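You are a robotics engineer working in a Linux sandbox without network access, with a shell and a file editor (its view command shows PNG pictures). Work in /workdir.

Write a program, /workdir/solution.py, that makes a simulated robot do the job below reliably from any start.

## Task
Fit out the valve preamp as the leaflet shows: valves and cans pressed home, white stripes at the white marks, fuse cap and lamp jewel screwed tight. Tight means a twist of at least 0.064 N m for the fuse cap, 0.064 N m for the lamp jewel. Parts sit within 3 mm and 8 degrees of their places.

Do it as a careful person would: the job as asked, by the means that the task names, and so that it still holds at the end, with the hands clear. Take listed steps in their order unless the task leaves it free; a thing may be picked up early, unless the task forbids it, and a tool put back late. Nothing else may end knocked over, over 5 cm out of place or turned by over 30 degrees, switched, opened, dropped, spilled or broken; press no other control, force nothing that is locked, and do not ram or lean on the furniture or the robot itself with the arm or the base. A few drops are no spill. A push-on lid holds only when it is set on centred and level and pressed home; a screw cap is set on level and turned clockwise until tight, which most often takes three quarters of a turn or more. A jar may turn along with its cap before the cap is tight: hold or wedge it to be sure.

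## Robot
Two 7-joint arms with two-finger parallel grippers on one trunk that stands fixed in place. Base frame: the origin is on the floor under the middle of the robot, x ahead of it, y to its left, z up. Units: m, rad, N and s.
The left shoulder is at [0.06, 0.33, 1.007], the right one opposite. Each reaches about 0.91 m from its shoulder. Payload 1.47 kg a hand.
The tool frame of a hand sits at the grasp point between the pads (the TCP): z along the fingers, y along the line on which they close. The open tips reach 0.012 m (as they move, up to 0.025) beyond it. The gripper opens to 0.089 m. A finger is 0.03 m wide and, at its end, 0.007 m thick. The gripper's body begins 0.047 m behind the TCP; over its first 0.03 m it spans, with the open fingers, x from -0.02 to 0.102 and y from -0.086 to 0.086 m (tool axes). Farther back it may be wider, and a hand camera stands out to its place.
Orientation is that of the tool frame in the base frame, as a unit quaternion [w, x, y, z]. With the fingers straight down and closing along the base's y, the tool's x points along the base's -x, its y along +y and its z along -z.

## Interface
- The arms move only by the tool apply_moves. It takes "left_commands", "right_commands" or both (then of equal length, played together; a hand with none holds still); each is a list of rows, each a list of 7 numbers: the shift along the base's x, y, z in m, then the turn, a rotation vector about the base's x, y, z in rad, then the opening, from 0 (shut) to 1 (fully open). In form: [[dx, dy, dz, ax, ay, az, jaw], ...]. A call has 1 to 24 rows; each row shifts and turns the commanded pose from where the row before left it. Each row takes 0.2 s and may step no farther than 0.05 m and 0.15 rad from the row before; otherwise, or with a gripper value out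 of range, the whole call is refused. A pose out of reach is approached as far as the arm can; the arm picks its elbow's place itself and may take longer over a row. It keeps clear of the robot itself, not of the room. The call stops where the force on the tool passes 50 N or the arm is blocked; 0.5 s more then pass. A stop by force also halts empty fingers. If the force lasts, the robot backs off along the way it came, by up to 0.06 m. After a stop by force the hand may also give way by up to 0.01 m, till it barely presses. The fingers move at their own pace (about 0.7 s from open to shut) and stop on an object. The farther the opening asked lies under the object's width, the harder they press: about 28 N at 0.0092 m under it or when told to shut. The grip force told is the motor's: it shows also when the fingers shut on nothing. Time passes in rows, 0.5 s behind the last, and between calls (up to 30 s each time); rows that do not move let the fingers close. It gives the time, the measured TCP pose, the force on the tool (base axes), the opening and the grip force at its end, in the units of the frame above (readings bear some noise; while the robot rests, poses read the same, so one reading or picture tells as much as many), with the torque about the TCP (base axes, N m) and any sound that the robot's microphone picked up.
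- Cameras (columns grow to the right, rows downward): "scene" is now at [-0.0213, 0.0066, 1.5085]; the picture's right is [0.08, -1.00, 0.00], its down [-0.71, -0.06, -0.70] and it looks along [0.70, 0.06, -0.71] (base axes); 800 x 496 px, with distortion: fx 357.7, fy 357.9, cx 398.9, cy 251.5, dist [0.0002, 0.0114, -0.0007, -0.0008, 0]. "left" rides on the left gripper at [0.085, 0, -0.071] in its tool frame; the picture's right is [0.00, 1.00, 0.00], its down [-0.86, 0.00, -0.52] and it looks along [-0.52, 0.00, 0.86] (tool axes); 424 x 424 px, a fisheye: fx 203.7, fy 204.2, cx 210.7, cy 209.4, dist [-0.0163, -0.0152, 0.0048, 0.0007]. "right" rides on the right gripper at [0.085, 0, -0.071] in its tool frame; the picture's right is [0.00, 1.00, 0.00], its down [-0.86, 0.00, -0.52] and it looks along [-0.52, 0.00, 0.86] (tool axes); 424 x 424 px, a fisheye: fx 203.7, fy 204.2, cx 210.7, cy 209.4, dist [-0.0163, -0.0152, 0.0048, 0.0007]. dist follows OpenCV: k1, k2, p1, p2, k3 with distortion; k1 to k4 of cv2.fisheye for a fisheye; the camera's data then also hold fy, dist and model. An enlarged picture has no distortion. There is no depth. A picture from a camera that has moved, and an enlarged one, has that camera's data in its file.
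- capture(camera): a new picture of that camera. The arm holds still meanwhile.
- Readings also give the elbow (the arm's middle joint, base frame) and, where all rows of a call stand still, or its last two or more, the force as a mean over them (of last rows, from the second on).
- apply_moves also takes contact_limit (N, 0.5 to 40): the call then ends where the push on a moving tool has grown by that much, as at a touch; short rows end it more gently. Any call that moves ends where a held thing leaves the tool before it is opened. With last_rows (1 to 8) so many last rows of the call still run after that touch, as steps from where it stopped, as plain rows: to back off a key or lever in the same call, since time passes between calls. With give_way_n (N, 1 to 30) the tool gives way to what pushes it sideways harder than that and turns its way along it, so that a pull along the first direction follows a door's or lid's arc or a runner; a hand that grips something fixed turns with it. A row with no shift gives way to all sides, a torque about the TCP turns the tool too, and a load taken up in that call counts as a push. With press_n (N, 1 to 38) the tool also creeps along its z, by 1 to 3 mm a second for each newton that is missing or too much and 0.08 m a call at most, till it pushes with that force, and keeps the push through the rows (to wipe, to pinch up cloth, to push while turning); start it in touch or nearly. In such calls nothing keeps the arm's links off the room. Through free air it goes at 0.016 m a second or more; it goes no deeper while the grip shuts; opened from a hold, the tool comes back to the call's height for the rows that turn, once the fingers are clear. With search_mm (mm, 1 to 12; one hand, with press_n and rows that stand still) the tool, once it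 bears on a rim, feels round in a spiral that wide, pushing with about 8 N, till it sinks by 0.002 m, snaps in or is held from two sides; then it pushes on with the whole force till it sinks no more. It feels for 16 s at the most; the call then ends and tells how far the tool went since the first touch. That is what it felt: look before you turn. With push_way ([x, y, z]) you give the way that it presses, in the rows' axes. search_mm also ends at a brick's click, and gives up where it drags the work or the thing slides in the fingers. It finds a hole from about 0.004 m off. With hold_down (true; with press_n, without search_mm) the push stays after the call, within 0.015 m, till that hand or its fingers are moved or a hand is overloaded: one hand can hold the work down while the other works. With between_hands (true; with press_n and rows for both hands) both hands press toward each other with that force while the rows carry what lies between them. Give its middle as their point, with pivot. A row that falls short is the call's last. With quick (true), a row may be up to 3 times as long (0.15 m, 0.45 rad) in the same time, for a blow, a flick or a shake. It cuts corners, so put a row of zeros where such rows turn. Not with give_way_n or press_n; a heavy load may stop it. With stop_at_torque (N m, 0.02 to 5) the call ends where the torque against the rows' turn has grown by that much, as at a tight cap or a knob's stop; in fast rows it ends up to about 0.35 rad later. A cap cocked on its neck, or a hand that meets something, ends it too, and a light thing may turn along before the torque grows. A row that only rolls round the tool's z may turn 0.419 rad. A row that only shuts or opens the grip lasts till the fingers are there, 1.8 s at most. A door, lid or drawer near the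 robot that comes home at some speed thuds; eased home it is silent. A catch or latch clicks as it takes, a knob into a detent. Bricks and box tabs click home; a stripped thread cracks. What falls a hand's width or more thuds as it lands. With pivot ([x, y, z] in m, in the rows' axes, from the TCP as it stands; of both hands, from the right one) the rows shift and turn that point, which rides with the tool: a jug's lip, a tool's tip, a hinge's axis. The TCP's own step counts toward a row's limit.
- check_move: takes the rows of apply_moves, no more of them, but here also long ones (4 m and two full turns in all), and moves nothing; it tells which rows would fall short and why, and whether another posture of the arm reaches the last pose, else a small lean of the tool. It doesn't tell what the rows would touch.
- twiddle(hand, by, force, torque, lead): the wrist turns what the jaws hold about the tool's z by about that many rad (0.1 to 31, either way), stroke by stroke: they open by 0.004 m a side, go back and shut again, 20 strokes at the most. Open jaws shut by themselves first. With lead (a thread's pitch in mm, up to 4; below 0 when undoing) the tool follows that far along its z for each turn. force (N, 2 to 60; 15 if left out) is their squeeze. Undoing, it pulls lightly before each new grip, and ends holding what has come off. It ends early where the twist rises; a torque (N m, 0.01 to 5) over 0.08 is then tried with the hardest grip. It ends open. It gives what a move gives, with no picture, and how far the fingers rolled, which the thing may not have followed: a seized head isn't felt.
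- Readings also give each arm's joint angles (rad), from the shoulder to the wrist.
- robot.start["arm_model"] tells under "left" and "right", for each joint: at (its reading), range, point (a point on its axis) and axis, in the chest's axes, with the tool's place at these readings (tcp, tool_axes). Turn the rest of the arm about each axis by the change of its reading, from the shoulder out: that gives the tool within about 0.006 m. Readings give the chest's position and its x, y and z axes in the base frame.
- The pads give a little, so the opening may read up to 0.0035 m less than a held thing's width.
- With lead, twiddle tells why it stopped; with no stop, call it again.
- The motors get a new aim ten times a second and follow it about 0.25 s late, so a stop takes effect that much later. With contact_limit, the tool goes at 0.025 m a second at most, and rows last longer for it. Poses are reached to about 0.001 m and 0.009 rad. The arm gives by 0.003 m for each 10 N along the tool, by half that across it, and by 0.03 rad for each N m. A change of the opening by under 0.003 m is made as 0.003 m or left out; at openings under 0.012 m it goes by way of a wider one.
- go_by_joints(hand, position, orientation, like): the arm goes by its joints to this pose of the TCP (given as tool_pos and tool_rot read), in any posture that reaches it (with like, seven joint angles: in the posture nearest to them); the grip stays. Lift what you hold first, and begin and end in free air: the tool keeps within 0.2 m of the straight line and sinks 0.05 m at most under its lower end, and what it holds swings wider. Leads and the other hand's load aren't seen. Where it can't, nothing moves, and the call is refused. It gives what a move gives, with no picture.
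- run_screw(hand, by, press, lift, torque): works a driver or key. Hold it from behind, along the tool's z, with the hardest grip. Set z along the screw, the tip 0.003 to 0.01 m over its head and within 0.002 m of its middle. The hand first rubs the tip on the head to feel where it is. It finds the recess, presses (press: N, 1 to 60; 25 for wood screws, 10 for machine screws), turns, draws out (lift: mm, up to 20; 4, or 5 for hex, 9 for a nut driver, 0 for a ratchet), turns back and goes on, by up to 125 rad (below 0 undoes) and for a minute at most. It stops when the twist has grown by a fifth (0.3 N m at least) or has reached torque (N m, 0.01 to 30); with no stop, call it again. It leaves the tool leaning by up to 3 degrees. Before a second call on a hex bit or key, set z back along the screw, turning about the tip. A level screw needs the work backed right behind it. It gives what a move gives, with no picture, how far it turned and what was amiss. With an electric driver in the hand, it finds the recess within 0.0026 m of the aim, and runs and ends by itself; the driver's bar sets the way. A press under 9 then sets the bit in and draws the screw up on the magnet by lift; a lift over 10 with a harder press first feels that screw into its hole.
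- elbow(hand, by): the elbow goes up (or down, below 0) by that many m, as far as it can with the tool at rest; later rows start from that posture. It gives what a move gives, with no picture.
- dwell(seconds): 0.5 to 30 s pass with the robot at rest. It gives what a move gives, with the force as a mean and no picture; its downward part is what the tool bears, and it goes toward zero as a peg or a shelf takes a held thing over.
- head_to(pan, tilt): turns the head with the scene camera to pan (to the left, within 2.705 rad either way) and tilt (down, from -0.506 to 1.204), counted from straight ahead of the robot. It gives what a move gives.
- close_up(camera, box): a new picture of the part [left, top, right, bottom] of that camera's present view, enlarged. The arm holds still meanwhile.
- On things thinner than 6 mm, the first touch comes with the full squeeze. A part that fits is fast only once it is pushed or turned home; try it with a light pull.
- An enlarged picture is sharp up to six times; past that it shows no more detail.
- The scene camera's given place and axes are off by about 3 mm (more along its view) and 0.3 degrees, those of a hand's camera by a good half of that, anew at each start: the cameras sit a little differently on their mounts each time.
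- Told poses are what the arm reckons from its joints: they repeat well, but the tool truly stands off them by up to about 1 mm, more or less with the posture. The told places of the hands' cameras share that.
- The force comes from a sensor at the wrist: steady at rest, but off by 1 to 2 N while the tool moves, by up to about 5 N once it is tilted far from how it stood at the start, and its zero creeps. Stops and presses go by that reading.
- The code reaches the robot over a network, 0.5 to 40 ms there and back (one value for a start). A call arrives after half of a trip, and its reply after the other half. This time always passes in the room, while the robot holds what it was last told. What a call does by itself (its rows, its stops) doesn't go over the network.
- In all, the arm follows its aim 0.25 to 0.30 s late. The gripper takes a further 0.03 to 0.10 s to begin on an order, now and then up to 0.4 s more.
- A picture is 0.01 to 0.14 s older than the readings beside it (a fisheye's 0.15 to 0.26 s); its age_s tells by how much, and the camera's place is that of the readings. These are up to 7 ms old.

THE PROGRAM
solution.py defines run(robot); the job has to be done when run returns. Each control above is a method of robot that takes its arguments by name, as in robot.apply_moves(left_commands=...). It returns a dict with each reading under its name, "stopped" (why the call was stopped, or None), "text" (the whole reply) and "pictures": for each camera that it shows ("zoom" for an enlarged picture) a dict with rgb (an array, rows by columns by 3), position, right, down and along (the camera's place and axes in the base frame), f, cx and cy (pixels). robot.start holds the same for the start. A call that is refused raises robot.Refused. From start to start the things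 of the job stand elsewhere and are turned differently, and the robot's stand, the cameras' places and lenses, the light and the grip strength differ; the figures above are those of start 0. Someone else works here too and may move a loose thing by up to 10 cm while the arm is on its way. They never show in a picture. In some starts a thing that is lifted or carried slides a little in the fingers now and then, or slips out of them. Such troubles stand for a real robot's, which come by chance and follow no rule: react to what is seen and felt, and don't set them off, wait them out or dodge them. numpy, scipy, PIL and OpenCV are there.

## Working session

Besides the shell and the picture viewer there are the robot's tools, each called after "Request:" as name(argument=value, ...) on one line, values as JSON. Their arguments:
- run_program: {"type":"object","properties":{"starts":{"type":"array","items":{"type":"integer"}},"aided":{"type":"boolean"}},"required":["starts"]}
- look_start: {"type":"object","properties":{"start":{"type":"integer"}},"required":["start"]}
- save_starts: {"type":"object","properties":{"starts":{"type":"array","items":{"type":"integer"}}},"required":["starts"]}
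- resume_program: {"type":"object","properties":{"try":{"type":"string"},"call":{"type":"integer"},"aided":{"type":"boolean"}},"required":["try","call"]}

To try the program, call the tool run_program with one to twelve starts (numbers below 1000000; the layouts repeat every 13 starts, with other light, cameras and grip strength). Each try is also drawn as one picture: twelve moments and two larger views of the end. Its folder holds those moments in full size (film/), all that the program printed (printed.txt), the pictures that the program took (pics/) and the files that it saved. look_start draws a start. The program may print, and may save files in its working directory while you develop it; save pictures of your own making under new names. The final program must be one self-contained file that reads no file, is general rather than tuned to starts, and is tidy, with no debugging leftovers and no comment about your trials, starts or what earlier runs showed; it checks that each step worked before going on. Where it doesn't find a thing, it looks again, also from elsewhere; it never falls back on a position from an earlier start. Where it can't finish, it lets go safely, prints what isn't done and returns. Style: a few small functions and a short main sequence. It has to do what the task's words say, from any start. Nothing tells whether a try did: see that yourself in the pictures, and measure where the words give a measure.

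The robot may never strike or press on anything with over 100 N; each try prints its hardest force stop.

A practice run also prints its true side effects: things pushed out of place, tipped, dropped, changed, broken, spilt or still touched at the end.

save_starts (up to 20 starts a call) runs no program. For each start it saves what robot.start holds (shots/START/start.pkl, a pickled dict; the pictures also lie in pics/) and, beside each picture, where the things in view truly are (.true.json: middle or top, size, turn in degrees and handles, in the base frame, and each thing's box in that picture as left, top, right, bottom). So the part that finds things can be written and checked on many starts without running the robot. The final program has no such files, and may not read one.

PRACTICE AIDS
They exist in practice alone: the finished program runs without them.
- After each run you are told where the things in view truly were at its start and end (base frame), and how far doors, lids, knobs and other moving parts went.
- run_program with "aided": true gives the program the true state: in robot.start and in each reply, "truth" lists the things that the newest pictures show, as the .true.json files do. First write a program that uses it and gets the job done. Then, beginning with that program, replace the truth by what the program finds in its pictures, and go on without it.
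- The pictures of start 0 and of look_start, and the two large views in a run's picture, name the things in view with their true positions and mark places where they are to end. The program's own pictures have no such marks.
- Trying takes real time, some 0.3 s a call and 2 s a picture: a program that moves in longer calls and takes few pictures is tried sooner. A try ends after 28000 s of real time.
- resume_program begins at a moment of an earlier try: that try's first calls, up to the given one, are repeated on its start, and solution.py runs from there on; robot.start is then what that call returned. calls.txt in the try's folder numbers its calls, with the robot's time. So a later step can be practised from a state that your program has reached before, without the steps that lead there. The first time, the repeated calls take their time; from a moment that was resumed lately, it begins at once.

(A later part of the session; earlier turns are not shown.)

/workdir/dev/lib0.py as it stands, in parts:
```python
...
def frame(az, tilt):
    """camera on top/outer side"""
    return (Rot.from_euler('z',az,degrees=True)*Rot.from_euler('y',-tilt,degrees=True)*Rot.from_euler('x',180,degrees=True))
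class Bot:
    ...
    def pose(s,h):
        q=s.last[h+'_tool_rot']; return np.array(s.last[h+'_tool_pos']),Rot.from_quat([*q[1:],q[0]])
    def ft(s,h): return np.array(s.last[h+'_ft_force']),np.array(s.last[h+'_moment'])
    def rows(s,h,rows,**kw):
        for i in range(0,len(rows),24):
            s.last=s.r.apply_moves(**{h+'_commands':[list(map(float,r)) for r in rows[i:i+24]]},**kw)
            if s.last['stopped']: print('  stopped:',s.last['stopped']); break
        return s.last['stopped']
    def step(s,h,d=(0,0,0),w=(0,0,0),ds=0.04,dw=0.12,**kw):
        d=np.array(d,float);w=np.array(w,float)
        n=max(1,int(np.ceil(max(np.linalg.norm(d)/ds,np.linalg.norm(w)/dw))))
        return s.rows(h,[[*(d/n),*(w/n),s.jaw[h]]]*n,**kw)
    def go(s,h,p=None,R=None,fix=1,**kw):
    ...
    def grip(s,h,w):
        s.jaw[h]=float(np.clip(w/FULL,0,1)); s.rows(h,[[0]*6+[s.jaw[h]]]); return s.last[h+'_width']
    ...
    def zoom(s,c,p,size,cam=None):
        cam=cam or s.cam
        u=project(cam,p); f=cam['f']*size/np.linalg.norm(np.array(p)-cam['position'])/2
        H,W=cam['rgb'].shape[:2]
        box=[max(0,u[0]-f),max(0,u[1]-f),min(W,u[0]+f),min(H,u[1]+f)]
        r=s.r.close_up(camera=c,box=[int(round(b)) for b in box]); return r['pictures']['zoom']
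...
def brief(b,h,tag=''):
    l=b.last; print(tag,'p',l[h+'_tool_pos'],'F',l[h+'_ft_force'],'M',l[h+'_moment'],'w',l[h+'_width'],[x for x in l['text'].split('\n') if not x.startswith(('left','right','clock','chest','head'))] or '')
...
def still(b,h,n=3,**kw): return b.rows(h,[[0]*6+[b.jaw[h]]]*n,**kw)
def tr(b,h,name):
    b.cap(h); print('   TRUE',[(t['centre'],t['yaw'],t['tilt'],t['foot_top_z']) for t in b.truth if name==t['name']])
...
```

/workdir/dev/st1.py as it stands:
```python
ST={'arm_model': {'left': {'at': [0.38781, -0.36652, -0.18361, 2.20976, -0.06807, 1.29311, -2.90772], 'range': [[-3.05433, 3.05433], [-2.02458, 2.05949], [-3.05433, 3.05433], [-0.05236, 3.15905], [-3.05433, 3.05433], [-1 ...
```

```bash
cd /workdir; ls; ls dev runs; cat dev/lib0.py
```

```text
dev
pics
runs
shots
solution.py
start0
tmp
dev:
e1.py
e2.py
e3.py
e4.py
e5.py
e6.py
e7.py
e8.py
last.sh
lay.py
lib0.py
mont.py
p.sh
st1.py
tl.py

runs:
002_start1
003_start1
004_start1
005_start1
006_start1
007_start1
008_start1
009_start1
010_start1
011_start1
012_start1
013_start1
import numpy as np, cv2, pickle
from scipy.spatial.transform import Rotation as Rot
np.set_printoptions(precision=4, suppress=True, linewidth=160)
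FULL=0.0889
def frame(az, tilt):
    """camera on top/outer side"""
    return (Rot.from_euler('z',az,degrees=True)*Rot.from_euler('y',-tilt,degrees=True)*Rot.from_euler('x',180,degrees=True))
class Bot:
    def __init__(s, robot):
        s.r=robot; s.last=robot.start; s.jaw={h:min(1,robot.start[h+'_width']/FULL) for h in('left','right')}; s.log=[]
    def pose(s,h):
        q=s.last[h+'_tool_rot']; return np.array(s.last[h+'_tool_pos']),Rot.from_quat([*q[1:],q[0]])
    def ft(s,h): return np.array(s.last[h+'_ft_force']),np.array(s.last[h+'_moment'])
    def rows(s,h,rows,**kw):
        for i in range(0,len(rows),24):
            s.last=s.r.apply_moves(**{h+'_commands':[list(map(float,r)) for r in rows[i:i+24]]},**kw)
            if s.last['stopped']: print('  stopped:',s.last['stopped']); break
        return s.last['stopped']
    def step(s,h,d=(0,0,0),w=(0,0,0),ds=0.04,dw=0.12,**kw):
        d=np.array(d,float);w=np.array(w,float)
        n=max(1,int(np.ceil(max(np.linalg.norm(d)/ds,np.linalg.norm(w)/dw))))
        return s.rows(h,[[*(d/n),*(w/n),s.jaw[h]]]*n,**kw)
    def go(s,h,p=None,R=None,fix=1,**kw):
        for k in range(1+fix):
            p0,R0=s.pose(h)
            d=np.zeros(3) if p is None else np.array(p)-p0
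            w=np.zeros(3) if R is None else (R*R0.inv()).as_rotvec()
            if k and np.linalg.norm(d)<3e-4 and np.linalg.norm(w)<3e-3: break
            if k: print('  fix',d,w)
            st=s.step(h,d,w,**kw)
            if st: return st
    def grip(s,h,w):
        s.jaw[h]=float(np.clip(w/FULL,0,1)); s.rows(h,[[0]*6+[s.jaw[h]]]); return s.last[h+'_width']
    def flip(s,h):
        j=s.last[h+'_joint angles'][6]; sg=1 if h=='left' else -1
        s.step(h,w=(0,0,-np.sign(j)*sg*np.pi),dw=0.4)
    def show(s,h,tag=''):
        l=s.last; print(tag,'t',l['clock'],'p',l[h+'_tool_pos'],'F',l[h+'_ft_force'],'M',l[h+'_moment'],'w',l[h+'_width'],l[h+'_finger_force'],'|',[x for x in l['text'].split('\n') if not x.startswith(('left_','right_','clock','chest','head'))])
    def cap(s,c):
        r=s.r.capture(camera=c); s.cam=r['pictures'][c]; s.truth=r.get('truth'); return s.cam
    def zoom(s,c,p,size,cam=None):
        cam=cam or s.cam
        u=project(cam,p); f=cam['f']*size/np.linalg.norm(np.array(p)-cam['position'])/2
        H,W=cam['rgb'].shape[:2]
        box=[max(0,u[0]-f),max(0,u[1]-f),min(W,u[0]+f),min(H,u[1]+f)]
        r=s.r.close_up(camera=c,box=[int(round(b)) for b in box]); return r['pictures']['zoom']
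def project(c,P):
    P=np.asarray(P,float); d=P-c['position']
    x,y,z=d@np.asarray(c['right']),d@np.asarray(c['down']),d@np.asarray(c['along'])
    if c.get('model')=='fisheye':
        r=np.hypot(x,y)+1e-12; t=np.arctan2(r,z); k=c['dist']
        t=t*(1+k[0]*t**2+k[1]*t**4+k[2]*t**6+k[3]*t**8); a,b=x*t/r,y*t/r
    else:
        a,b=x/z,y/z
        if 'dist' in c:
            k=c['dist']; r2=a*a+b*b; g=1+k[0]*r2+k[1]*r2**2+k[4]*r2**3
            a,b=a*g+2*k[2]*a*b+k[3]*(r2+2*a*a),b*g+k[2]*(r2+2*b*b)+2*k[3]*a*b
    return np.stack([c['cx']+c['f']*a,c['cy']+c.get('fy',c['f'])*b],-1)
def truth(st,name): return [t for t in st['truth'] if t['name']==name]
def local(t,x,y,z):
    a=np.radians(t['yaw']); c=t['centre']
    return np.array([c[0]+x*np.cos(a)-y*np.sin(a),c[1]+x*np.sin(a)+y*np.cos(a),z])
SOCK={'out':(-0.098,0.042,0.811),'rect':(-0.02,0.042,0.811),'v1':(-0.118,-0.034,0.805),'v2':(-0.061,-0.034,0.805),'v3':(-0.004,-0.034,0.805),'lamp':(0.056,-0.034,0.816),'fuse':(0.116,-0.034,0.816)}
UP=np.array([0,0,1.])
def tcp_for(p,R,ahead=0.005): return np.array(p)-R.apply([0,0,ahead])
def brief(b,h,tag=''):
    l=b.last; print(tag,'p',l[h+'_tool_pos'],'F',l[h+'_ft_force'],'M',l[h+'_moment'],'w',l[h+'_width'],[x for x in l['text'].split('\n') if not x.startswith(('left','right','clock','chest','head'))] or '')
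from scipy.optimize import least_squares
def rodr(k,a):
    K=np.array([[0,-k[2],k[1]],[k[2],0,-k[0]],[-k[1],k[0],0]]); return np.eye(3)+np.sin(a)*K+(1-np.cos(a))*K@K
def fk(m,q,chest):
    R=np.eye(3);t=np.array(chest,float);pts=[]
    for k,p,a in zip(m['axis'],np.array(m['point']),np.array(q)-m['at']):
        pts.append(R@p+t); r=rodr(np.array(k)/np.linalg.norm(k),a); t=t+R@(p-r@p); R=R@r
    return R@m['tcp']+t,R@np.array(m['tool_axes']).T,np.array(pts)
def ik(st,h,p,R):
    m=st['arm_model'][h]; M=R.as_matrix(); sg=1 if h=='left' else -1
    def res(q):
        t,A,pts=fk(m,q,st['chest position'])
        return np.r_[(t-p)*100,(A-M).ravel()*20,0.1*q[2],0.1*q[4],0.02*q[6],5*np.maximum(0,sg*pts[3:5,1]-0.35)]
    q0=np.array([-sg*np.arctan2(p[1]-sg*0.33,p[0]-0.06),0.5,0,1.7,0,0.5,0]); lo,hi=np.array(m['range']).T
    s=least_squares(res,q0,bounds=(lo+0.1,hi-0.1)); return s.x,np.linalg.norm(s.fun[:12])/100,fk(m,s.x,st['chest position'])[2]
def jump(b,h,p,R):
    q,e,pts=ik(b.r.start if not hasattr(b,'st') else b.st,h,np.array(p),R); x=R.as_quat()
    b.last=b.r.go_by_joints(hand=h,position=[float(v) for v in p],orientation=[float(v) for v in (x[3],*x[:3])],like=[float(v) for v in q])
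    print('jump',q,round(e,5),pts[3],'->',b.last[h+'_joint angles'],b.last[h+'_elbow'],b.pose(h)[0]-p,b.last['clock'],b.last['stopped'])
def still(b,h,n=3,**kw): return b.rows(h,[[0]*6+[b.jaw[h]]]*n,**kw)
def tr(b,h,name):
    b.cap(h); print('   TRUE',[(t['centre'],t['yaw'],t['tilt'],t['foot_top_z']) for t in b.truth if name==t['name']])
def press(b,h,F0,fmax,zgoal,verbose=True):
    ff=np.zeros(2)
    for i in range(40):
        F=b.ft(h)[0]-F0
        if F[2]>fmax or 'heard' in b.last['text']: break
        dz=0.002 if F[2]<4 else 0.003
        lat=np.clip(F[:2]*0.00025,-0.0015,0.0015)
        if F[2]>3: ff=ff+0.35*lat
        b.step(h,(*(lat+ff),-dz))
        if verbose: brief(b,h,f'  pr {ff*1000} {(b.pose(h)[0][2]-zgoal)*1000:.1f}')
def relax(b,h,F0):
    for i in range(12):
        F=b.ft(h)[0]-F0
        if np.linalg.norm(F)<2.5: break
        b.step(h,np.clip(F*[0.0002,0.0002,0.0005],-0.008,0.008))
    brief(b,h,f'relaxed {i}')
def fetch(b,h,p,R,w,lift=0.10):
    b.grip(h,w+0.02); jump(b,h,tcp_for(p,R)+[0,0,0.08],R); b.go(h,tcp_for(p,R),R); b.grip(h,0); brief(b,h,'grip'); g=b.pose(h)[0]
    b.step(h,(0,0,0.02),ds=0.01); b.step(h,(0,0,lift-0.02)); return g
def leave(b,h,w):
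    R=b.pose(h)[1]; b.grip(h,w+0.014); b.step(h,R.apply([0,0,-0.03])+[0,0,0.06])
```

```bash
cd /workdir; cat dev/e8.py; cat dev/e7.py; cat dev/tl.py dev/lay.py dev/mont.py dev/p.sh dev/last.sh; tail -5 runs/013_start1/calls.txt; cat runs/013_start1/printed.txt | head -50
```

```text
def run(robot):
    b=Bot(robot); b.st=ST; h='right'; b.jaw[h]=0
    p=np.array([0.7757,-0.0238,0.834])
    for k in range(2):
        b.grip(h,0.032); b.go(h,p); b.go(h,p,frame(65,30)); still(b,h,8); brief(b,h,'free'); b.grip(h,0); still(b,h,8); brief(b,h,'shut')
        for j in range(14):
            b.rows(h,[[0,0,0,0,0,-np.radians(3),0]]+[[0]*7]*6); brief(b,h,f'az {b.pose(h)[1].as_euler("ZYX",degrees=True)[0]:.1f}')
            if j%4==3: tr(b,h,'lamp jewel')
        tr(b,h,'lamp jewel')
def run(robot):
    b=Bot(robot); b.st=ST
    amp={'centre':[0.8105,0.032,0.797],'yaw':-91}
    h='right'
    R=frame(48,35); p=np.array([0.586,0.31,0.791])
    jump(b,'left',[0.25,0.30,1.25],frame(0,0))
    b.grip(h,0.025); jump(b,h,p+[-0.03,-0.03,0.07],R); b.cap(h); b.zoom(h,p-[0,0,0.02],0.06)
    off=-R.apply([-0.015,0,0.025]); off[2]=0
    b.go(h,p+off,R); b.grip(h,0); brief(b,h,'grip'); b.step(h,(0,0,0.025),ds=0.01); b.step(h,(0,0,0.12)); b.cap(h); b.zoom(h,b.pose(h)[0],0.05); tr(b,h,'fuse')
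    R=frame(15,35); off=-R.apply([-0.015,0,0.025]); off[2]=0
    s=local(amp,*SOCK['fuse']); q=s+off+[0,0,0.791-0.745]
    jump(b,h,q+[-0.05,0,0.06],R); b.cap(h); b.zoom(h,s,0.05); b.zoom(h,local(amp,*SOCK['lamp']),0.05); b.go(h,q+[0,0,0.004],R);  tr(b,h,'fuse');b.cap('scene'); b.zoom('scene',s,0.15); still(b,h); F0=b.ft(h)[0]
    press(b,h,F0,5,q[2]); tr(b,h,'fuse'); relax(b,h,F0); leave(b,h,0.006); tr(b,h,'fuse'); b.zoom(h,s,0.05)
    R=frame(-10,30); p=np.array([0.551,-0.168,0.772]); b.grip(h,0.04)
    jump(b,h,p+[-0.03,0,0.08],R); b.cap(h); b.zoom(h,p-[0,0,0.02],0.06); b.go(h,p,R); b.grip(h,0); brief(b,h,'grip'); b.step(h,(0,0,0.14)); b.cap(h); b.zoom(h,b.pose(h)[0],0.05)
    R=frame(50,30); s=local(amp,*SOCK['lamp']); q=s+[0,0,0.032]
    jump(b,h,q+[0,0,0.04],R); b.go(h,q+[0,0,0.002],R); still(b,h); F0=b.ft(h)[0]
    press(b,h,F0,5,q[2]); tr(b,h,'lamp jewel'); b.cap('scene'); b.zoom('scene',s,0.15)
import json,sys; sys.path.insert(0,'/workdir/dev')
from lib0 import *
def load(f):
    c=json.load(open(f[:-4]+'.json'))
    c={k:(np.array(v) if isinstance(v,list) else v) for k,v in c.items()}
    c['rgb']=cv2.imread(f)[...,::-1].copy(); return c
def ray(c,u):
    a=(u[0]-c['cx'])/c['f']; b=(u[1]-c['cy'])/c.get('fy',c['f'])
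    assert 'model' not in c
    d=c['along']+a*c['right']+b*c['down']; return d/np.linalg.norm(d)
def tri(obs):
    A=np.zeros((3,3));B=np.zeros(3)
    for c,u in obs:
        d=ray(c,u);M=np.eye(3)-np.outer(d,d);A+=M;B+=M@c['position']
    p=np.linalg.solve(A,B)
    return p,[float(np.linalg.norm(project(c,p)-u).round(2)) for c,u in obs]
def tolocal(p,c,yaw):
    a=np.radians(yaw);d=p[:2]-np.array(c[:2]);return np.array([d[0]*np.cos(a)+d[1]*np.sin(a),-d[0]*np.sin(a)+d[1]*np.cos(a),p[2]])
def ortho(c,ctr,z,size,res,yaw=-90):
    n=int(size[0]/res),int(size[1]/res); a=np.radians(yaw)
    x,y=np.meshgrid((np.arange(n[0])-(n[0]-1)/2)*res,-(np.arange(n[1])-(n[1]-1)/2)*res)
    P=np.stack([ctr[0]+x*np.cos(a)-y*np.sin(a),ctr[1]+x*np.sin(a)+y*np.cos(a),np.full_like(x,z)],-1)
    u=project(c,P).astype(np.float32); return cv2.remap(c['rgb'],u[...,0],u[...,1],cv2.INTER_CUBIC)
import json,pickle,numpy as np
def layout(i):
    seen={}
    for c in ('scene','left','right'):
        for t in json.load(open(f'/workdir/shots/{i}/pics/000_{c}.true.json'))['things']:
            seen[(t['name'],tuple(t.get('centre')))]=t
    return list(seen.values())
def start(i): return pickle.load(open(f'/workdir/shots/{i}/start.pkl','rb'))
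import sys,glob,cv2,numpy as np,os
def mont(files,out,cols=4,cell=424,gain=1.0):
    ims=[]
    for f in files:
        im=cv2.imread(f); s=cell/max(im.shape[:2]); im=cv2.resize(im,None,fx=s,fy=s,interpolation=cv2.INTER_AREA if s<1 else cv2.INTER_CUBIC)
        im=np.clip(im*gain,0,255).astype(np.uint8)
        cv2.putText(im,os.path.basename(f)[:-4],(3,14),0,0.45,(0,255,255),1); ims.append(im)
    H=max(i.shape[0] for i in ims)
    ims=[cv2.copyMakeBorder(i,0,H-i.shape[0],0,cell-i.shape[1],0) for i in ims]
    while len(ims)%cols: ims.append(np.zeros_like(ims[0]))
    cv2.imwrite(out,np.vstack([np.hstack(ims[i:i+cols]) for i in range(0,len(ims),cols)]))
if __name__=='__main__':
    mont(sys.argv[4:],'tmp/m.png',int(sys.argv[1]),int(sys.argv[2]),float(sys.argv[3]))
#!/bin/bash
d=$(/workdir/dev/last.sh); grep -v '^  fix' $d/printed.txt | sed "s/^jump.*->/jump/; s/.stops so far: [0-9]*.//; s/^  pr \[[^]]*\]/ pr/; s/\[\]$//" | cut -c1-${1:-200}
#!/bin/bash
ls -d /workdir/runs/* | sort -t/ -k4 -n | tail -${1:-1}
509 526.5 s apply_moves
510 526.5 s capture
511 528.5 s apply_moves
512 530.5 s apply_moves
513 530.5 s capture
  fix [-0.0001 -0.0011  0.0011] [0. 0. 0.]
  fix [-0.0002 -0.0002  0.0001] [-0.0019  0.0031 -0.0002]
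free p [0.7759, -0.0236, 0.8329] F [0.4, 0.1, 0.1] M [-0.03, 0.04, 0.04] w 0.0319 ['stops so far: 4, the hardest at 50 N']
shut p [0.7755, -0.0241, 0.8334] F [0.5, 0.2, 0.2] M [-0.09, 0.05, 0.05] w 0.0208 ['stops so far: 4, the hardest at 50 N']
az 62.0 p [0.7755, -0.0241, 0.8334] F [0.9, 0.4, 0.3] M [-0.09, 0.03, 0.03] w 0.0208 ['stops so far: 4, the hardest at 50 N']
az 59.0 p [0.7755, -0.024, 0.8333] F [1.5, -0.2, 0.1] M [-0.04, 0.03, 0.05] w 0.0208 ['stops so far: 4, the hardest at 50 N']
az 56.1 p [0.7755, -0.024, 0.8333] F [0.6, 0.3, 0.1] M [-0.06, 0.04, 0.03] w 0.0208 ['stops so far: 4, the hardest at 50 N']
az 53.0 p [0.7755, -0.024, 0.8333] F [0.9, 0.2, 0.1] M [-0.06, 0.04, 0.03] w 0.0208 ['stops so far: 4, the hardest at 50 N']
   TRUE [([0.776, -0.024, 0.815], -5.0, 0, [0.802, 0.827])]
az 49.9 p [0.7755, -0.024, 0.8333] F [0.5, 0.4, 0.2] M [-0.06, 0.05, 0.03] w 0.0208 ['stops so far: 4, the hardest at 50 N']
az 47.1 p [0.7755, -0.024, 0.8333] F [0.7, 0.1, 0.3] M [-0.06, 0.02, 0.03] w 0.0208 ['stops so far: 4, the hardest at 50 N']
az 44.2 p [0.7755, -0.024, 0.8333] F [0.7, 0.0, 0.3] M [-0.06, 0.03, 0.04] w 0.0208 ['stops so far: 4, the hardest at 50 N']
az 41.1 p [0.7754, -0.0239, 0.8333] F [0.5, 0.2, 0.3] M [-0.06, 0.03, 0.02] w 0.0208 ['stops so far: 4, the hardest at 50 N']
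   TRUE [([0.776, -0.024, 0.815], -17.0, 0, [0.802, 0.827])]
az 38.0 p [0.7754, -0.0239, 0.8333] F [0.5, 0.1, 0.4] M [-0.04, 0.04, 0.03] w 0.0208 ['stops so far: 4, the hardest at 50 N']
az 34.9 p [0.7754, -0.0239, 0.8332] F [0.7, 0.0, 0.3] M [-0.08, 0.02, 0.01] w 0.0208 ['stops so far: 4, the hardest at 50 N']
az 32.2 p [0.7754, -0.0238, 0.8332] F [0.7, -0.5, 0.2] M [-0.04, 0.01, 0.02] w 0.0208 ['stops so far: 4, the hardest at 50 N']
az 29.0 p [0.7754, -0.0238, 0.8332] F [0.4, 0.0, 0.3] M [-0.04, 0.04, 0.01] w 0.0208 ['stops so far: 4, the hardest at 50 N']
   TRUE [([0.776, -0.024, 0.815], -29.0, 0, [0.802, 0.827])]
az 26.1 p [0.7754, -0.0238, 0.8332] F [0.4, -0.1, 0.1] M [-0.03, 0.01, 0.02] w 0.0208 ['stops so far: 4, the hardest at 50 N']
az 23.0 p [0.7754, -0.0238, 0.8332] F [0.1, -0.6, 0.1] M [-0.04, 0.0, 0.01] w 0.0208 ['stops so far: 4, the hardest at 50 N']
   TRUE [([0.776, -0.024, 0.815], -35.0, 0, [0.802, 0.827])]
  fix [0.0002 0.     0.0005] [0. 0. 0.]
  fix [-0.0005  0.0009 -0.0019] [ 0.0045 -0.0032  0.0012]
free p [0.7757, -0.0233, 0.8325] F [0.5, 0.2, 0.2] M [-0.04, 0.06, 0.04] w 0.0319 ['stops so far: 4, the hardest at 50 N']
shut p [0.7757, -0.0233, 0.8326] F [0.7, 0.3, 0.2] M [-0.06, 0.05, 0.05] w 0.0208 ['stops so far: 4, the hardest at 50 N']
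az 62.0 p [0.7757, -0.0234, 0.8326] F [1.3, 0.2, 0.0] M [0.0, 0.06, 0.03] w 0.0208 ['stops so far: 4, the hardest at 50 N']
az 59.1 p [0.7758, -0.0234, 0.8326] F [1.3, 0.2, 0.6] M [-0.03, 0.06, 0.03] w 0.0205 ['stops so far: 4, the hardest at 50 N']
az 56.1 p [0.7758, -0.0233, 0.8326] F [1.4, -0.4, 0.1] M [0.0, 0.05, 0.03] w 0.0205 ['stops so far: 4, the hardest at 50 N']
az 53.0 p [0.7758, -0.0233, 0.8326] F [1.2, -0.3, 0.2] M [-0.03, 0.0, 0.03] w 0.0205 ['stops so far: 4, the hardest at 50 N']
   TRUE [([0.776, -0.024, 0.815], -48.0, 0, [0.802, 0.827])]
az 50.2 p [0.7758, -0.0233, 0.8326] F [1.3, -0.4, 0.1] M [-0.05, 0.02, 0.04] w 0.0205 ['stops so far: 4, the hardest at 50 N']
az 47.1 p [0.7758, -0.0233, 0.8326] F [1.3, -0.4, 0.2] M [-0.02, 0.05, 0.05] w 0.0205 ['stops so far: 4, the hardest at 50 N']
az 44.0 p [0.7758, -0.0233, 0.8325] F [1.2, -0.1, 0.3] M [0.05, 0.1, 0.03] w 0.0205 ['stops so far: 4, the hardest at 50 N']
az 41.1 p [0.7759, -0.0232, 0.8325] F [1.0, -0.1, 0.2] M [0.08, 0.05, 0.03] w 0.0205 ['stops so far: 4, the hardest at 50 N']
   TRUE [([0.776, -0.024, 0.815], -61.0, 0, [0.802, 0.827])]
az 37.9 p [0.7759, -0.0233, 0.8325] F [2.5, -0.9, 0.1] M [0.04, 0.04, 0.04] w 0.0205 ['stops so far: 4, the hardest at 50 N']
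az 34.7 p [0.7759, -0.0233, 0.8325] F [2.6, -1.4, 0.0] M [0.01, 0.02, 0.03] w 0.0205 ['stops so far: 4, the hardest at 50 N']
az 32.0 p [0.7759, -0.0233, 0.8325] F [2.4, -2.1, -0.1] M [0.06, 0.08, 0.02] w 0.0205 ['stops so far: 4, the hardest at 50 N']
az 28.9 p [0.7759, -0.0232, 0.8325] F [2.4, -1.9, 0.2] M [0.09, 0.02, 0.01] w 0.0205 ['stops so far: 4, the hardest at 50 N']
   TRUE [([0.776, -0.024, 0.815], -74.0, 0, [0.802, 0.827])]
az 26.0 p [0.7759, -0.0233, 0.8325] F [3.1, -1.8, 0.2] M [0.08, 0.02, 0.03] w 0.0205 ['stops so far: 4, the hardest at 50 N']
az 23.2 p [0.7758, -0.0232, 0.8325] F [3.0, -1.7, 0.1] M [0.09, 0.01, 0.01] w 0.0205 ['stops so far: 4, the hardest at 50 N']
   TRUE [([0.776, -0.024, 0.815], -80.0, 0, [0.802, 0.827])]
```

```bash
cd /workdir; cat > dev/e9.py <<'EOF'
def run(robot):
    b=Bot(robot); b.st=ST; h='right'; b.jaw[h]=0
    p=np.array([0.7757,-0.0238,0.834])
    for k in range(8):
        b.grip(h,0.032); b.go(h,p); b.go(h,p,frame(65,30)); still(b,h,8); brief(b,h,'free'); F0,M0=b.ft(h); b.grip(h,0); still(b,h,8); brief(b,h,'shut')
        b.step(h,(0,0,-0.002)); still(b,h,4); brief(b,h,'down')
        for j in range(5):
            b.rows(h,[[0,0,0,0,0,-np.radians(3),0]]*3+[[0]*7]*8); brief(b,h,f'az {b.pose(h)[1].as_euler("ZYX",degrees=True)[0]:.1f}')
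            if b.ft(h)[1][2]-M0[2]>0.15: break
        tr(b,h,'lamp jewel')
        if b.ft(h)[1][2]-M0[2]>0.15: break
    b.zoom(h,p-[0,0,0.025],0.06)
EOF
cat dev/lib0.py dev/st1.py dev/e9.py > solution.py
```

```text
(no output)
```

Request:
resume_program(try="runs/013_start1", call=513, aided=true)

```text
start 1: the program ran to its end; ended at 744 s after 129 calls; force stops 0; side effects: va jewel is still touched; picture: runs/014_start1/film.png
truly, at the start (base frame, m): valve preamp middle [0.811, 0.031, 0.797], turned -91.0 degrees; output valve middle [0.728, 0.343, 0.799], turned -52.0 degrees; rectifier valve middle [0.707, 0.274, 0.789], turned -157.0 degrees; small valve middle [0.644, 0.293, 0.782], turned -107.0 degrees; small valve middle [0.664, 0.362, 0.782], turned -107.0 degrees; small valve middle [0.607, 0.379, 0.782], turned -107.0 degrees; shield can middle [0.693, -0.159, 0.772], turned -103.0 degrees; shield can middle [0.623, -0.22, 0.772], turned -111.0 degrees; shield can middle [0.648, -0.093, 0.772], turned -101.0 degrees; fuse cap middle [0.693, -0.229, 0.753], turned -115.0 degrees; lamp jewel middle [0.551, -0.168, 0.752], turned -108.0 degrees; door lever middle [0.339, 0.522, 1.021], turned to -0.0 degrees (shut 0.0, open 40.0); short block middle [0.567, -0.572, 0.755], turned -92.0 degrees; short block middle [0.569, -0.5, 0.755], turned -88.0 degrees; short block middle [0.566, -0.644, 0.755], turned -94.0 degrees; valve holder middle [0.658, 0.326, 0.75], turned -107.0 degrees
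truly, at the end (base frame, m): valve preamp middle [0.81, 0.031, 0.797], turned -91.0 degrees; fuse middle [0.76, -0.118, 0.799], turned 69.0 degrees; output valve middle [0.852, 0.13, 0.85], turned -90.0 degrees; rectifier valve middle [0.852, 0.052, 0.84], turned -90.0 degrees; small valve middle [0.777, 0.037, 0.827], turned -91.0 degrees; small valve middle [0.778, 0.094, 0.827], turned -121.0 degrees; shield can middle [0.778, 0.151, 0.828], turned -94.0 degrees; shield can middle [0.777, 0.094, 0.828], turned -104.0 degrees; shield can middle [0.777, 0.037, 0.828], turned -93.0 degrees; fuse cap middle [0.693, -0.229, 0.753], turned -115.0 degrees; lamp jewel middle [0.776, -0.024, 0.813], turned -73.0 degrees; preamp leaflet middle [1.029, -0.008, 0.873], turned -94.0 degrees; extra tall block middle [0.727, -0.278, 0.792], turned -94.0 degrees; tall block middle [0.648, -0.285, 0.78], turned -87.0 degrees; door lever middle [0.339, 0.522, 1.021], turned to -0.0 degrees (shut 0.0, open 40.0); extra tall block middle [0.722, -0.348, 0.792], turned -91.0 degrees
truly, parts that move: door lever turns from 0 (shut) to 40 (open) degrees: -0 at the start, -0 to -0 on the way, -0 at the end
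 -0.0236, 0.8343] F [2.5, -1.9, 3.3] M [-0.12, -0.08, 0.02] w 0.0201 ['stops so far: 4, the hardest at 50 N']
   TRUE [([0.776, -0.024, 0.813], 17.0, 0, [0.801, 0.826])]
  fix [ 0.0014 -0.0016  0.0017] [0. 0. 0.]
  fix [ 0.0002  0.0007 -0.0002] [-0.0001 -0.0032 -0.0004]
free p [0.7757, -0.0236, 0.8347] F [0.3, 0.4, 0.3] M [-0.09, 0.04, 0.03] w 0.0325 ['stops so far: 4, the hardest at 50 N']
shut p [0.7758, -0.0237, 0.8348] F [1.1, 0.0, 0.5] M [-0.08, 0.02, 0.03] w 0.0208 ['stops so far: 4, the hardest at 50 N']
down p [0.7758, -0.0237, 0.8348] F [-0.5, -0.4, 2.8] M [-0.09, 0.07, 0.03] w 0.0208 ['stops so far: 4, the hardest at 50 N']
az 55.9 p [0.7757, -0.0237, 0.8347] F [-0.4, -0.2, 3.1] M [-0.1, 0.08, 0.03] w 0.0208 ['stops so far: 4, the hardest at 50 N']
az 47.0 p [0.7757, -0.0236, 0.8347] F [-0.1, -0.8, 3.3] M [-0.07, 0.05, 0.03] w 0.0208 ['stops so far: 4, the hardest at 50 N']
az 38.2 p [0.7757, -0.0235, 0.8347] F [-3.1, -1.2, 3.9] M [-0.14, 0.05, 0.0] w 0.0208 ['stops so far: 4, the hardest at 50 N']
az 28.9 p [0.7757, -0.0236, 0.8346] F [-1.1, -0.6, 3.1] M [-0.08, 0.06, 0.02] w 0.0208 ['stops so far: 4, the hardest at 50 N']
az 20.0 p [0.7756, -0.0235, 0.8346] F [-0.9, -0.8, 3.1] M [-0.09, 0.05, 0.0] w 0.0208 ['stops so far: 4, the hardest at 50 N']
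   TRUE [([0.776, -0.024, 0.813], -27.0, 0, [0.801, 0.826])]
  fix [-0.0002 -0.0004  0.0001] [0. 0. 0.]
  fix [ 0.0003  0.0001 -0.0011] [-0.0028 -0.0026 -0.0006]
free p [0.776, -0.0234, 0.8338] F [0.5, 0.4, 0.2] M [-0.08, 0.05, 0.04] w 0.0316 ['stops so far: 4, the hardest at 50 N']
shut p [0.776, -0.0233, 0.8336] F [-0.7, 0.8, 0.3] M [-0.04, 0.05, 0.03] w 0.0208 ['stops so far: 4, the hardest at 50 N']
down p [0.776, -0.0233, 0.8336] F [-1.2, 0.5, 2.8] M [-0.07, 0.08, 0.03] w 0.0208 ['stops so far: 4, the hardest at 50 N']
az 55.8 p [0.7759, -0.0234, 0.8335] F [-0.7, 1.3, 3.5] M [-0.1, 0.1, 0.03] w 0.0208 ['stops so far: 4, the hardest at 50 N']
az 46.9 p [0.7759, -0.0234, 0.8335] F [-0.9, 0.7, 3.8] M [-0.06, 0.09, 0.03] w 0.0208 ['stops so far: 4, the hardest at 50 N']
az 38.1 p [0.776, -0.0235, 0.8335] F [-1.2, 1.2, 3.7] M [-0.11, 0.08, 0.01] w 0.0208 ['stops so far: 4, the hardest at 50 N']
az 29.1 p [0.7761, -0.0235, 0.8334] F [-1.3, 1.2, 3.2] M [-0.08, 0.07, 0.01] w 0.0208 ['stops so far: 4, the hardest at 50 N']
az 20.0 p [0.776, -0.0235, 0.8334] F [-1.3, 0.8, 3.3] M [-0.1, 0.08, 0.01] w 0.0208 ['stops so far: 4, the hardest at 50 N']
   TRUE [([0.776, -0.024, 0.813], -73.0, 0, [0.801, 0.826])]
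```

```bash
cd /workdir; dev/p.sh | sed "s/\['stops.*//" | grep -v '^az' | head -60; ls runs/014_start1/pics | tail -5
```

```text
free p [0.7751, -0.0243, 0.8337] F [0.3, 0.3, 0.1] M [-0.06, 0.03, 0.03] w 0.0325 [ the hardest at 50 N']
shut p [0.7755, -0.0246, 0.8338] F [2.6, -0.6, 0.2] M [-0.06, 0.03, 0.03] w 0.0201 [ the hardest at 50 N']
down p [0.7756, -0.0243, 0.8339] F [-0.3, -2.3, 2.6] M [-0.08, 0.07, 0.03] w 0.0201 [ the hardest at 50 N']
   TRUE [([0.776, -0.024, 0.814], -125.0, 0, [0.802, 0.827])]
free p [0.7753, -0.023, 0.8338] F [0.5, 0.4, -0.1] M [-0.05, 0.04, 0.04] w 0.0319 [ the hardest at 50 N']
shut p [0.7757, -0.0236, 0.8338] F [2.6, -0.6, 0.1] M [-0.09, -0.04, 0.02] w 0.0208 [ the hardest at 50 N']
down p [0.7758, -0.0236, 0.8338] F [0.2, -1.0, 2.6] M [-0.1, 0.02, 0.01] w 0.0208 [ the hardest at 50 N']
   TRUE [([0.776, -0.024, 0.814], -166.0, 0, [0.802, 0.827])]
free p [0.7753, -0.0241, 0.8338] F [0.6, 0.4, 0.1] M [-0.06, 0.06, 0.04] w 0.0325 [ the hardest at 50 N']
shut p [0.7757, -0.0238, 0.8339] F [2.3, 0.0, 0.2] M [-0.06, -0.01, 0.02] w 0.0208 [ the hardest at 50 N']
down p [0.7757, -0.0238, 0.8339] F [-0.1, -0.7, 2.7] M [-0.09, 0.05, 0.02] w 0.0208 [ the hardest at 50 N']
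   TRUE [([0.776, -0.024, 0.814], 150.0, 0, [0.802, 0.827])]
free p [0.7756, -0.0238, 0.8338] F [0.6, 0.5, 0.0] M [-0.07, 0.05, 0.04] w 0.0319 [ the hardest at 50 N']
shut p [0.7757, -0.0238, 0.8338] F [1.0, 0.2, 0.1] M [-0.06, 0.05, 0.04] w 0.0208 [ the hardest at 50 N']
down p [0.7757, -0.0238, 0.8338] F [-0.4, -0.2, 2.7] M [-0.09, 0.11, 0.05] w 0.0208 [ the hardest at 50 N']
   TRUE [([0.776, -0.024, 0.814], 103.0, 0, [0.801, 0.826])]
free p [0.775, -0.0237, 0.8338] F [0.6, 0.5, 0.0] M [-0.07, 0.05, 0.03] w 0.0316 [ the hardest at 50 N']
shut p [0.7756, -0.0241, 0.8338] F [-1.4, -0.9, 0.2] M [-0.12, 0.11, 0.03] w 0.0201 [ the hardest at 50 N']
down p [0.7755, -0.0241, 0.8338] F [-2.1, -1.9, 1.8] M [-0.13, 0.13, 0.04] w 0.0201 [ the hardest at 50 N']
   TRUE [([0.776, -0.024, 0.814], 57.0, 0, [0.801, 0.826])]
free p [0.7747, -0.0221, 0.8345] F [0.7, 0.3, 0.2] M [-0.06, 0.07, 0.05] w 0.0319 [ the hardest at 50 N']
shut p [0.7758, -0.0236, 0.8347] F [3.1, -0.6, 0.1] M [-0.08, -0.02, 0.03] w 0.0205 [ the hardest at 50 N']
down p [0.7759, -0.0236, 0.8347] F [2.3, -1.4, 2.5] M [-0.09, 0.01, 0.04] w 0.0205 [ the hardest at 50 N']
   TRUE [([0.776, -0.024, 0.813], 17.0, 0, [0.801, 0.826])]
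free p [0.7757, -0.0236, 0.8347] F [0.3, 0.4, 0.3] M [-0.09, 0.04, 0.03] w 0.0325 [ the hardest at 50 N']
shut p [0.7758, -0.0237, 0.8348] F [1.1, 0.0, 0.5] M [-0.08, 0.02, 0.03] w 0.0208 [ the hardest at 50 N']
down p [0.7758, -0.0237, 0.8348] F [-0.5, -0.4, 2.8] M [-0.09, 0.07, 0.03] w 0.0208 [ the hardest at 50 N']
   TRUE [([0.776, -0.024, 0.813], -27.0, 0, [0.801, 0.826])]
free p [0.776, -0.0234, 0.8338] F [0.5, 0.4, 0.2] M [-0.08, 0.05, 0.04] w 0.0316 [ the hardest at 50 N']
shut p [0.776, -0.0233, 0.8336] F [-0.7, 0.8, 0.3] M [-0.04, 0.05, 0.03] w 0.0208 [ the hardest at 50 N']
down p [0.776, -0.0233, 0.8336] F [-1.2, 0.5, 2.8] M [-0.07, 0.08, 0.03] w 0.0208 [ the hardest at 50 N']
   TRUE [([0.776, -0.024, 0.813], -73.0, 0, [0.801, 0.826])]
686_right.png
703_right.json
703_right.png
704_zoom.json
704_zoom.png
```

```bash
cd /workdir; cat > dev/e9.py <<'EOF'
def run(robot):
    b=Bot(robot); b.st=ST; h='right'; b.jaw[h]=0
    p=np.array([0.7757,-0.0238,0.8335])
    for k in range(14):
        b.grip(h,0.032); b.go(h,p,fix=0); b.go(h,p,frame(70,30),fix=0); still(b,h,8); brief(b,h,'free'); F0,M0=b.ft(h); b.grip(h,0)
        b.step(h,(0,0,-0.002))
        for j in range(2):
            b.rows(h,[[0,0,0,0,0,-np.radians(5),0]]*5+[[0]*7]*8); brief(b,h,f'az {b.pose(h)[1].as_euler("ZYX",degrees=True)[0]:.1f}')
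            if b.ft(h)[1][2]-M0[2]>0.1: break
        tr(b,h,'lamp jewel')
        if b.ft(h)[1][2]-M0[2]>0.1: break
    b.zoom(h,p-[0,0,0.025],0.06)
EOF
cat dev/lib0.py dev/st1.py dev/e9.py > solution.py; tail -1 runs/014_start1/calls.txt
```

```text
642 743.5 s close_up
```

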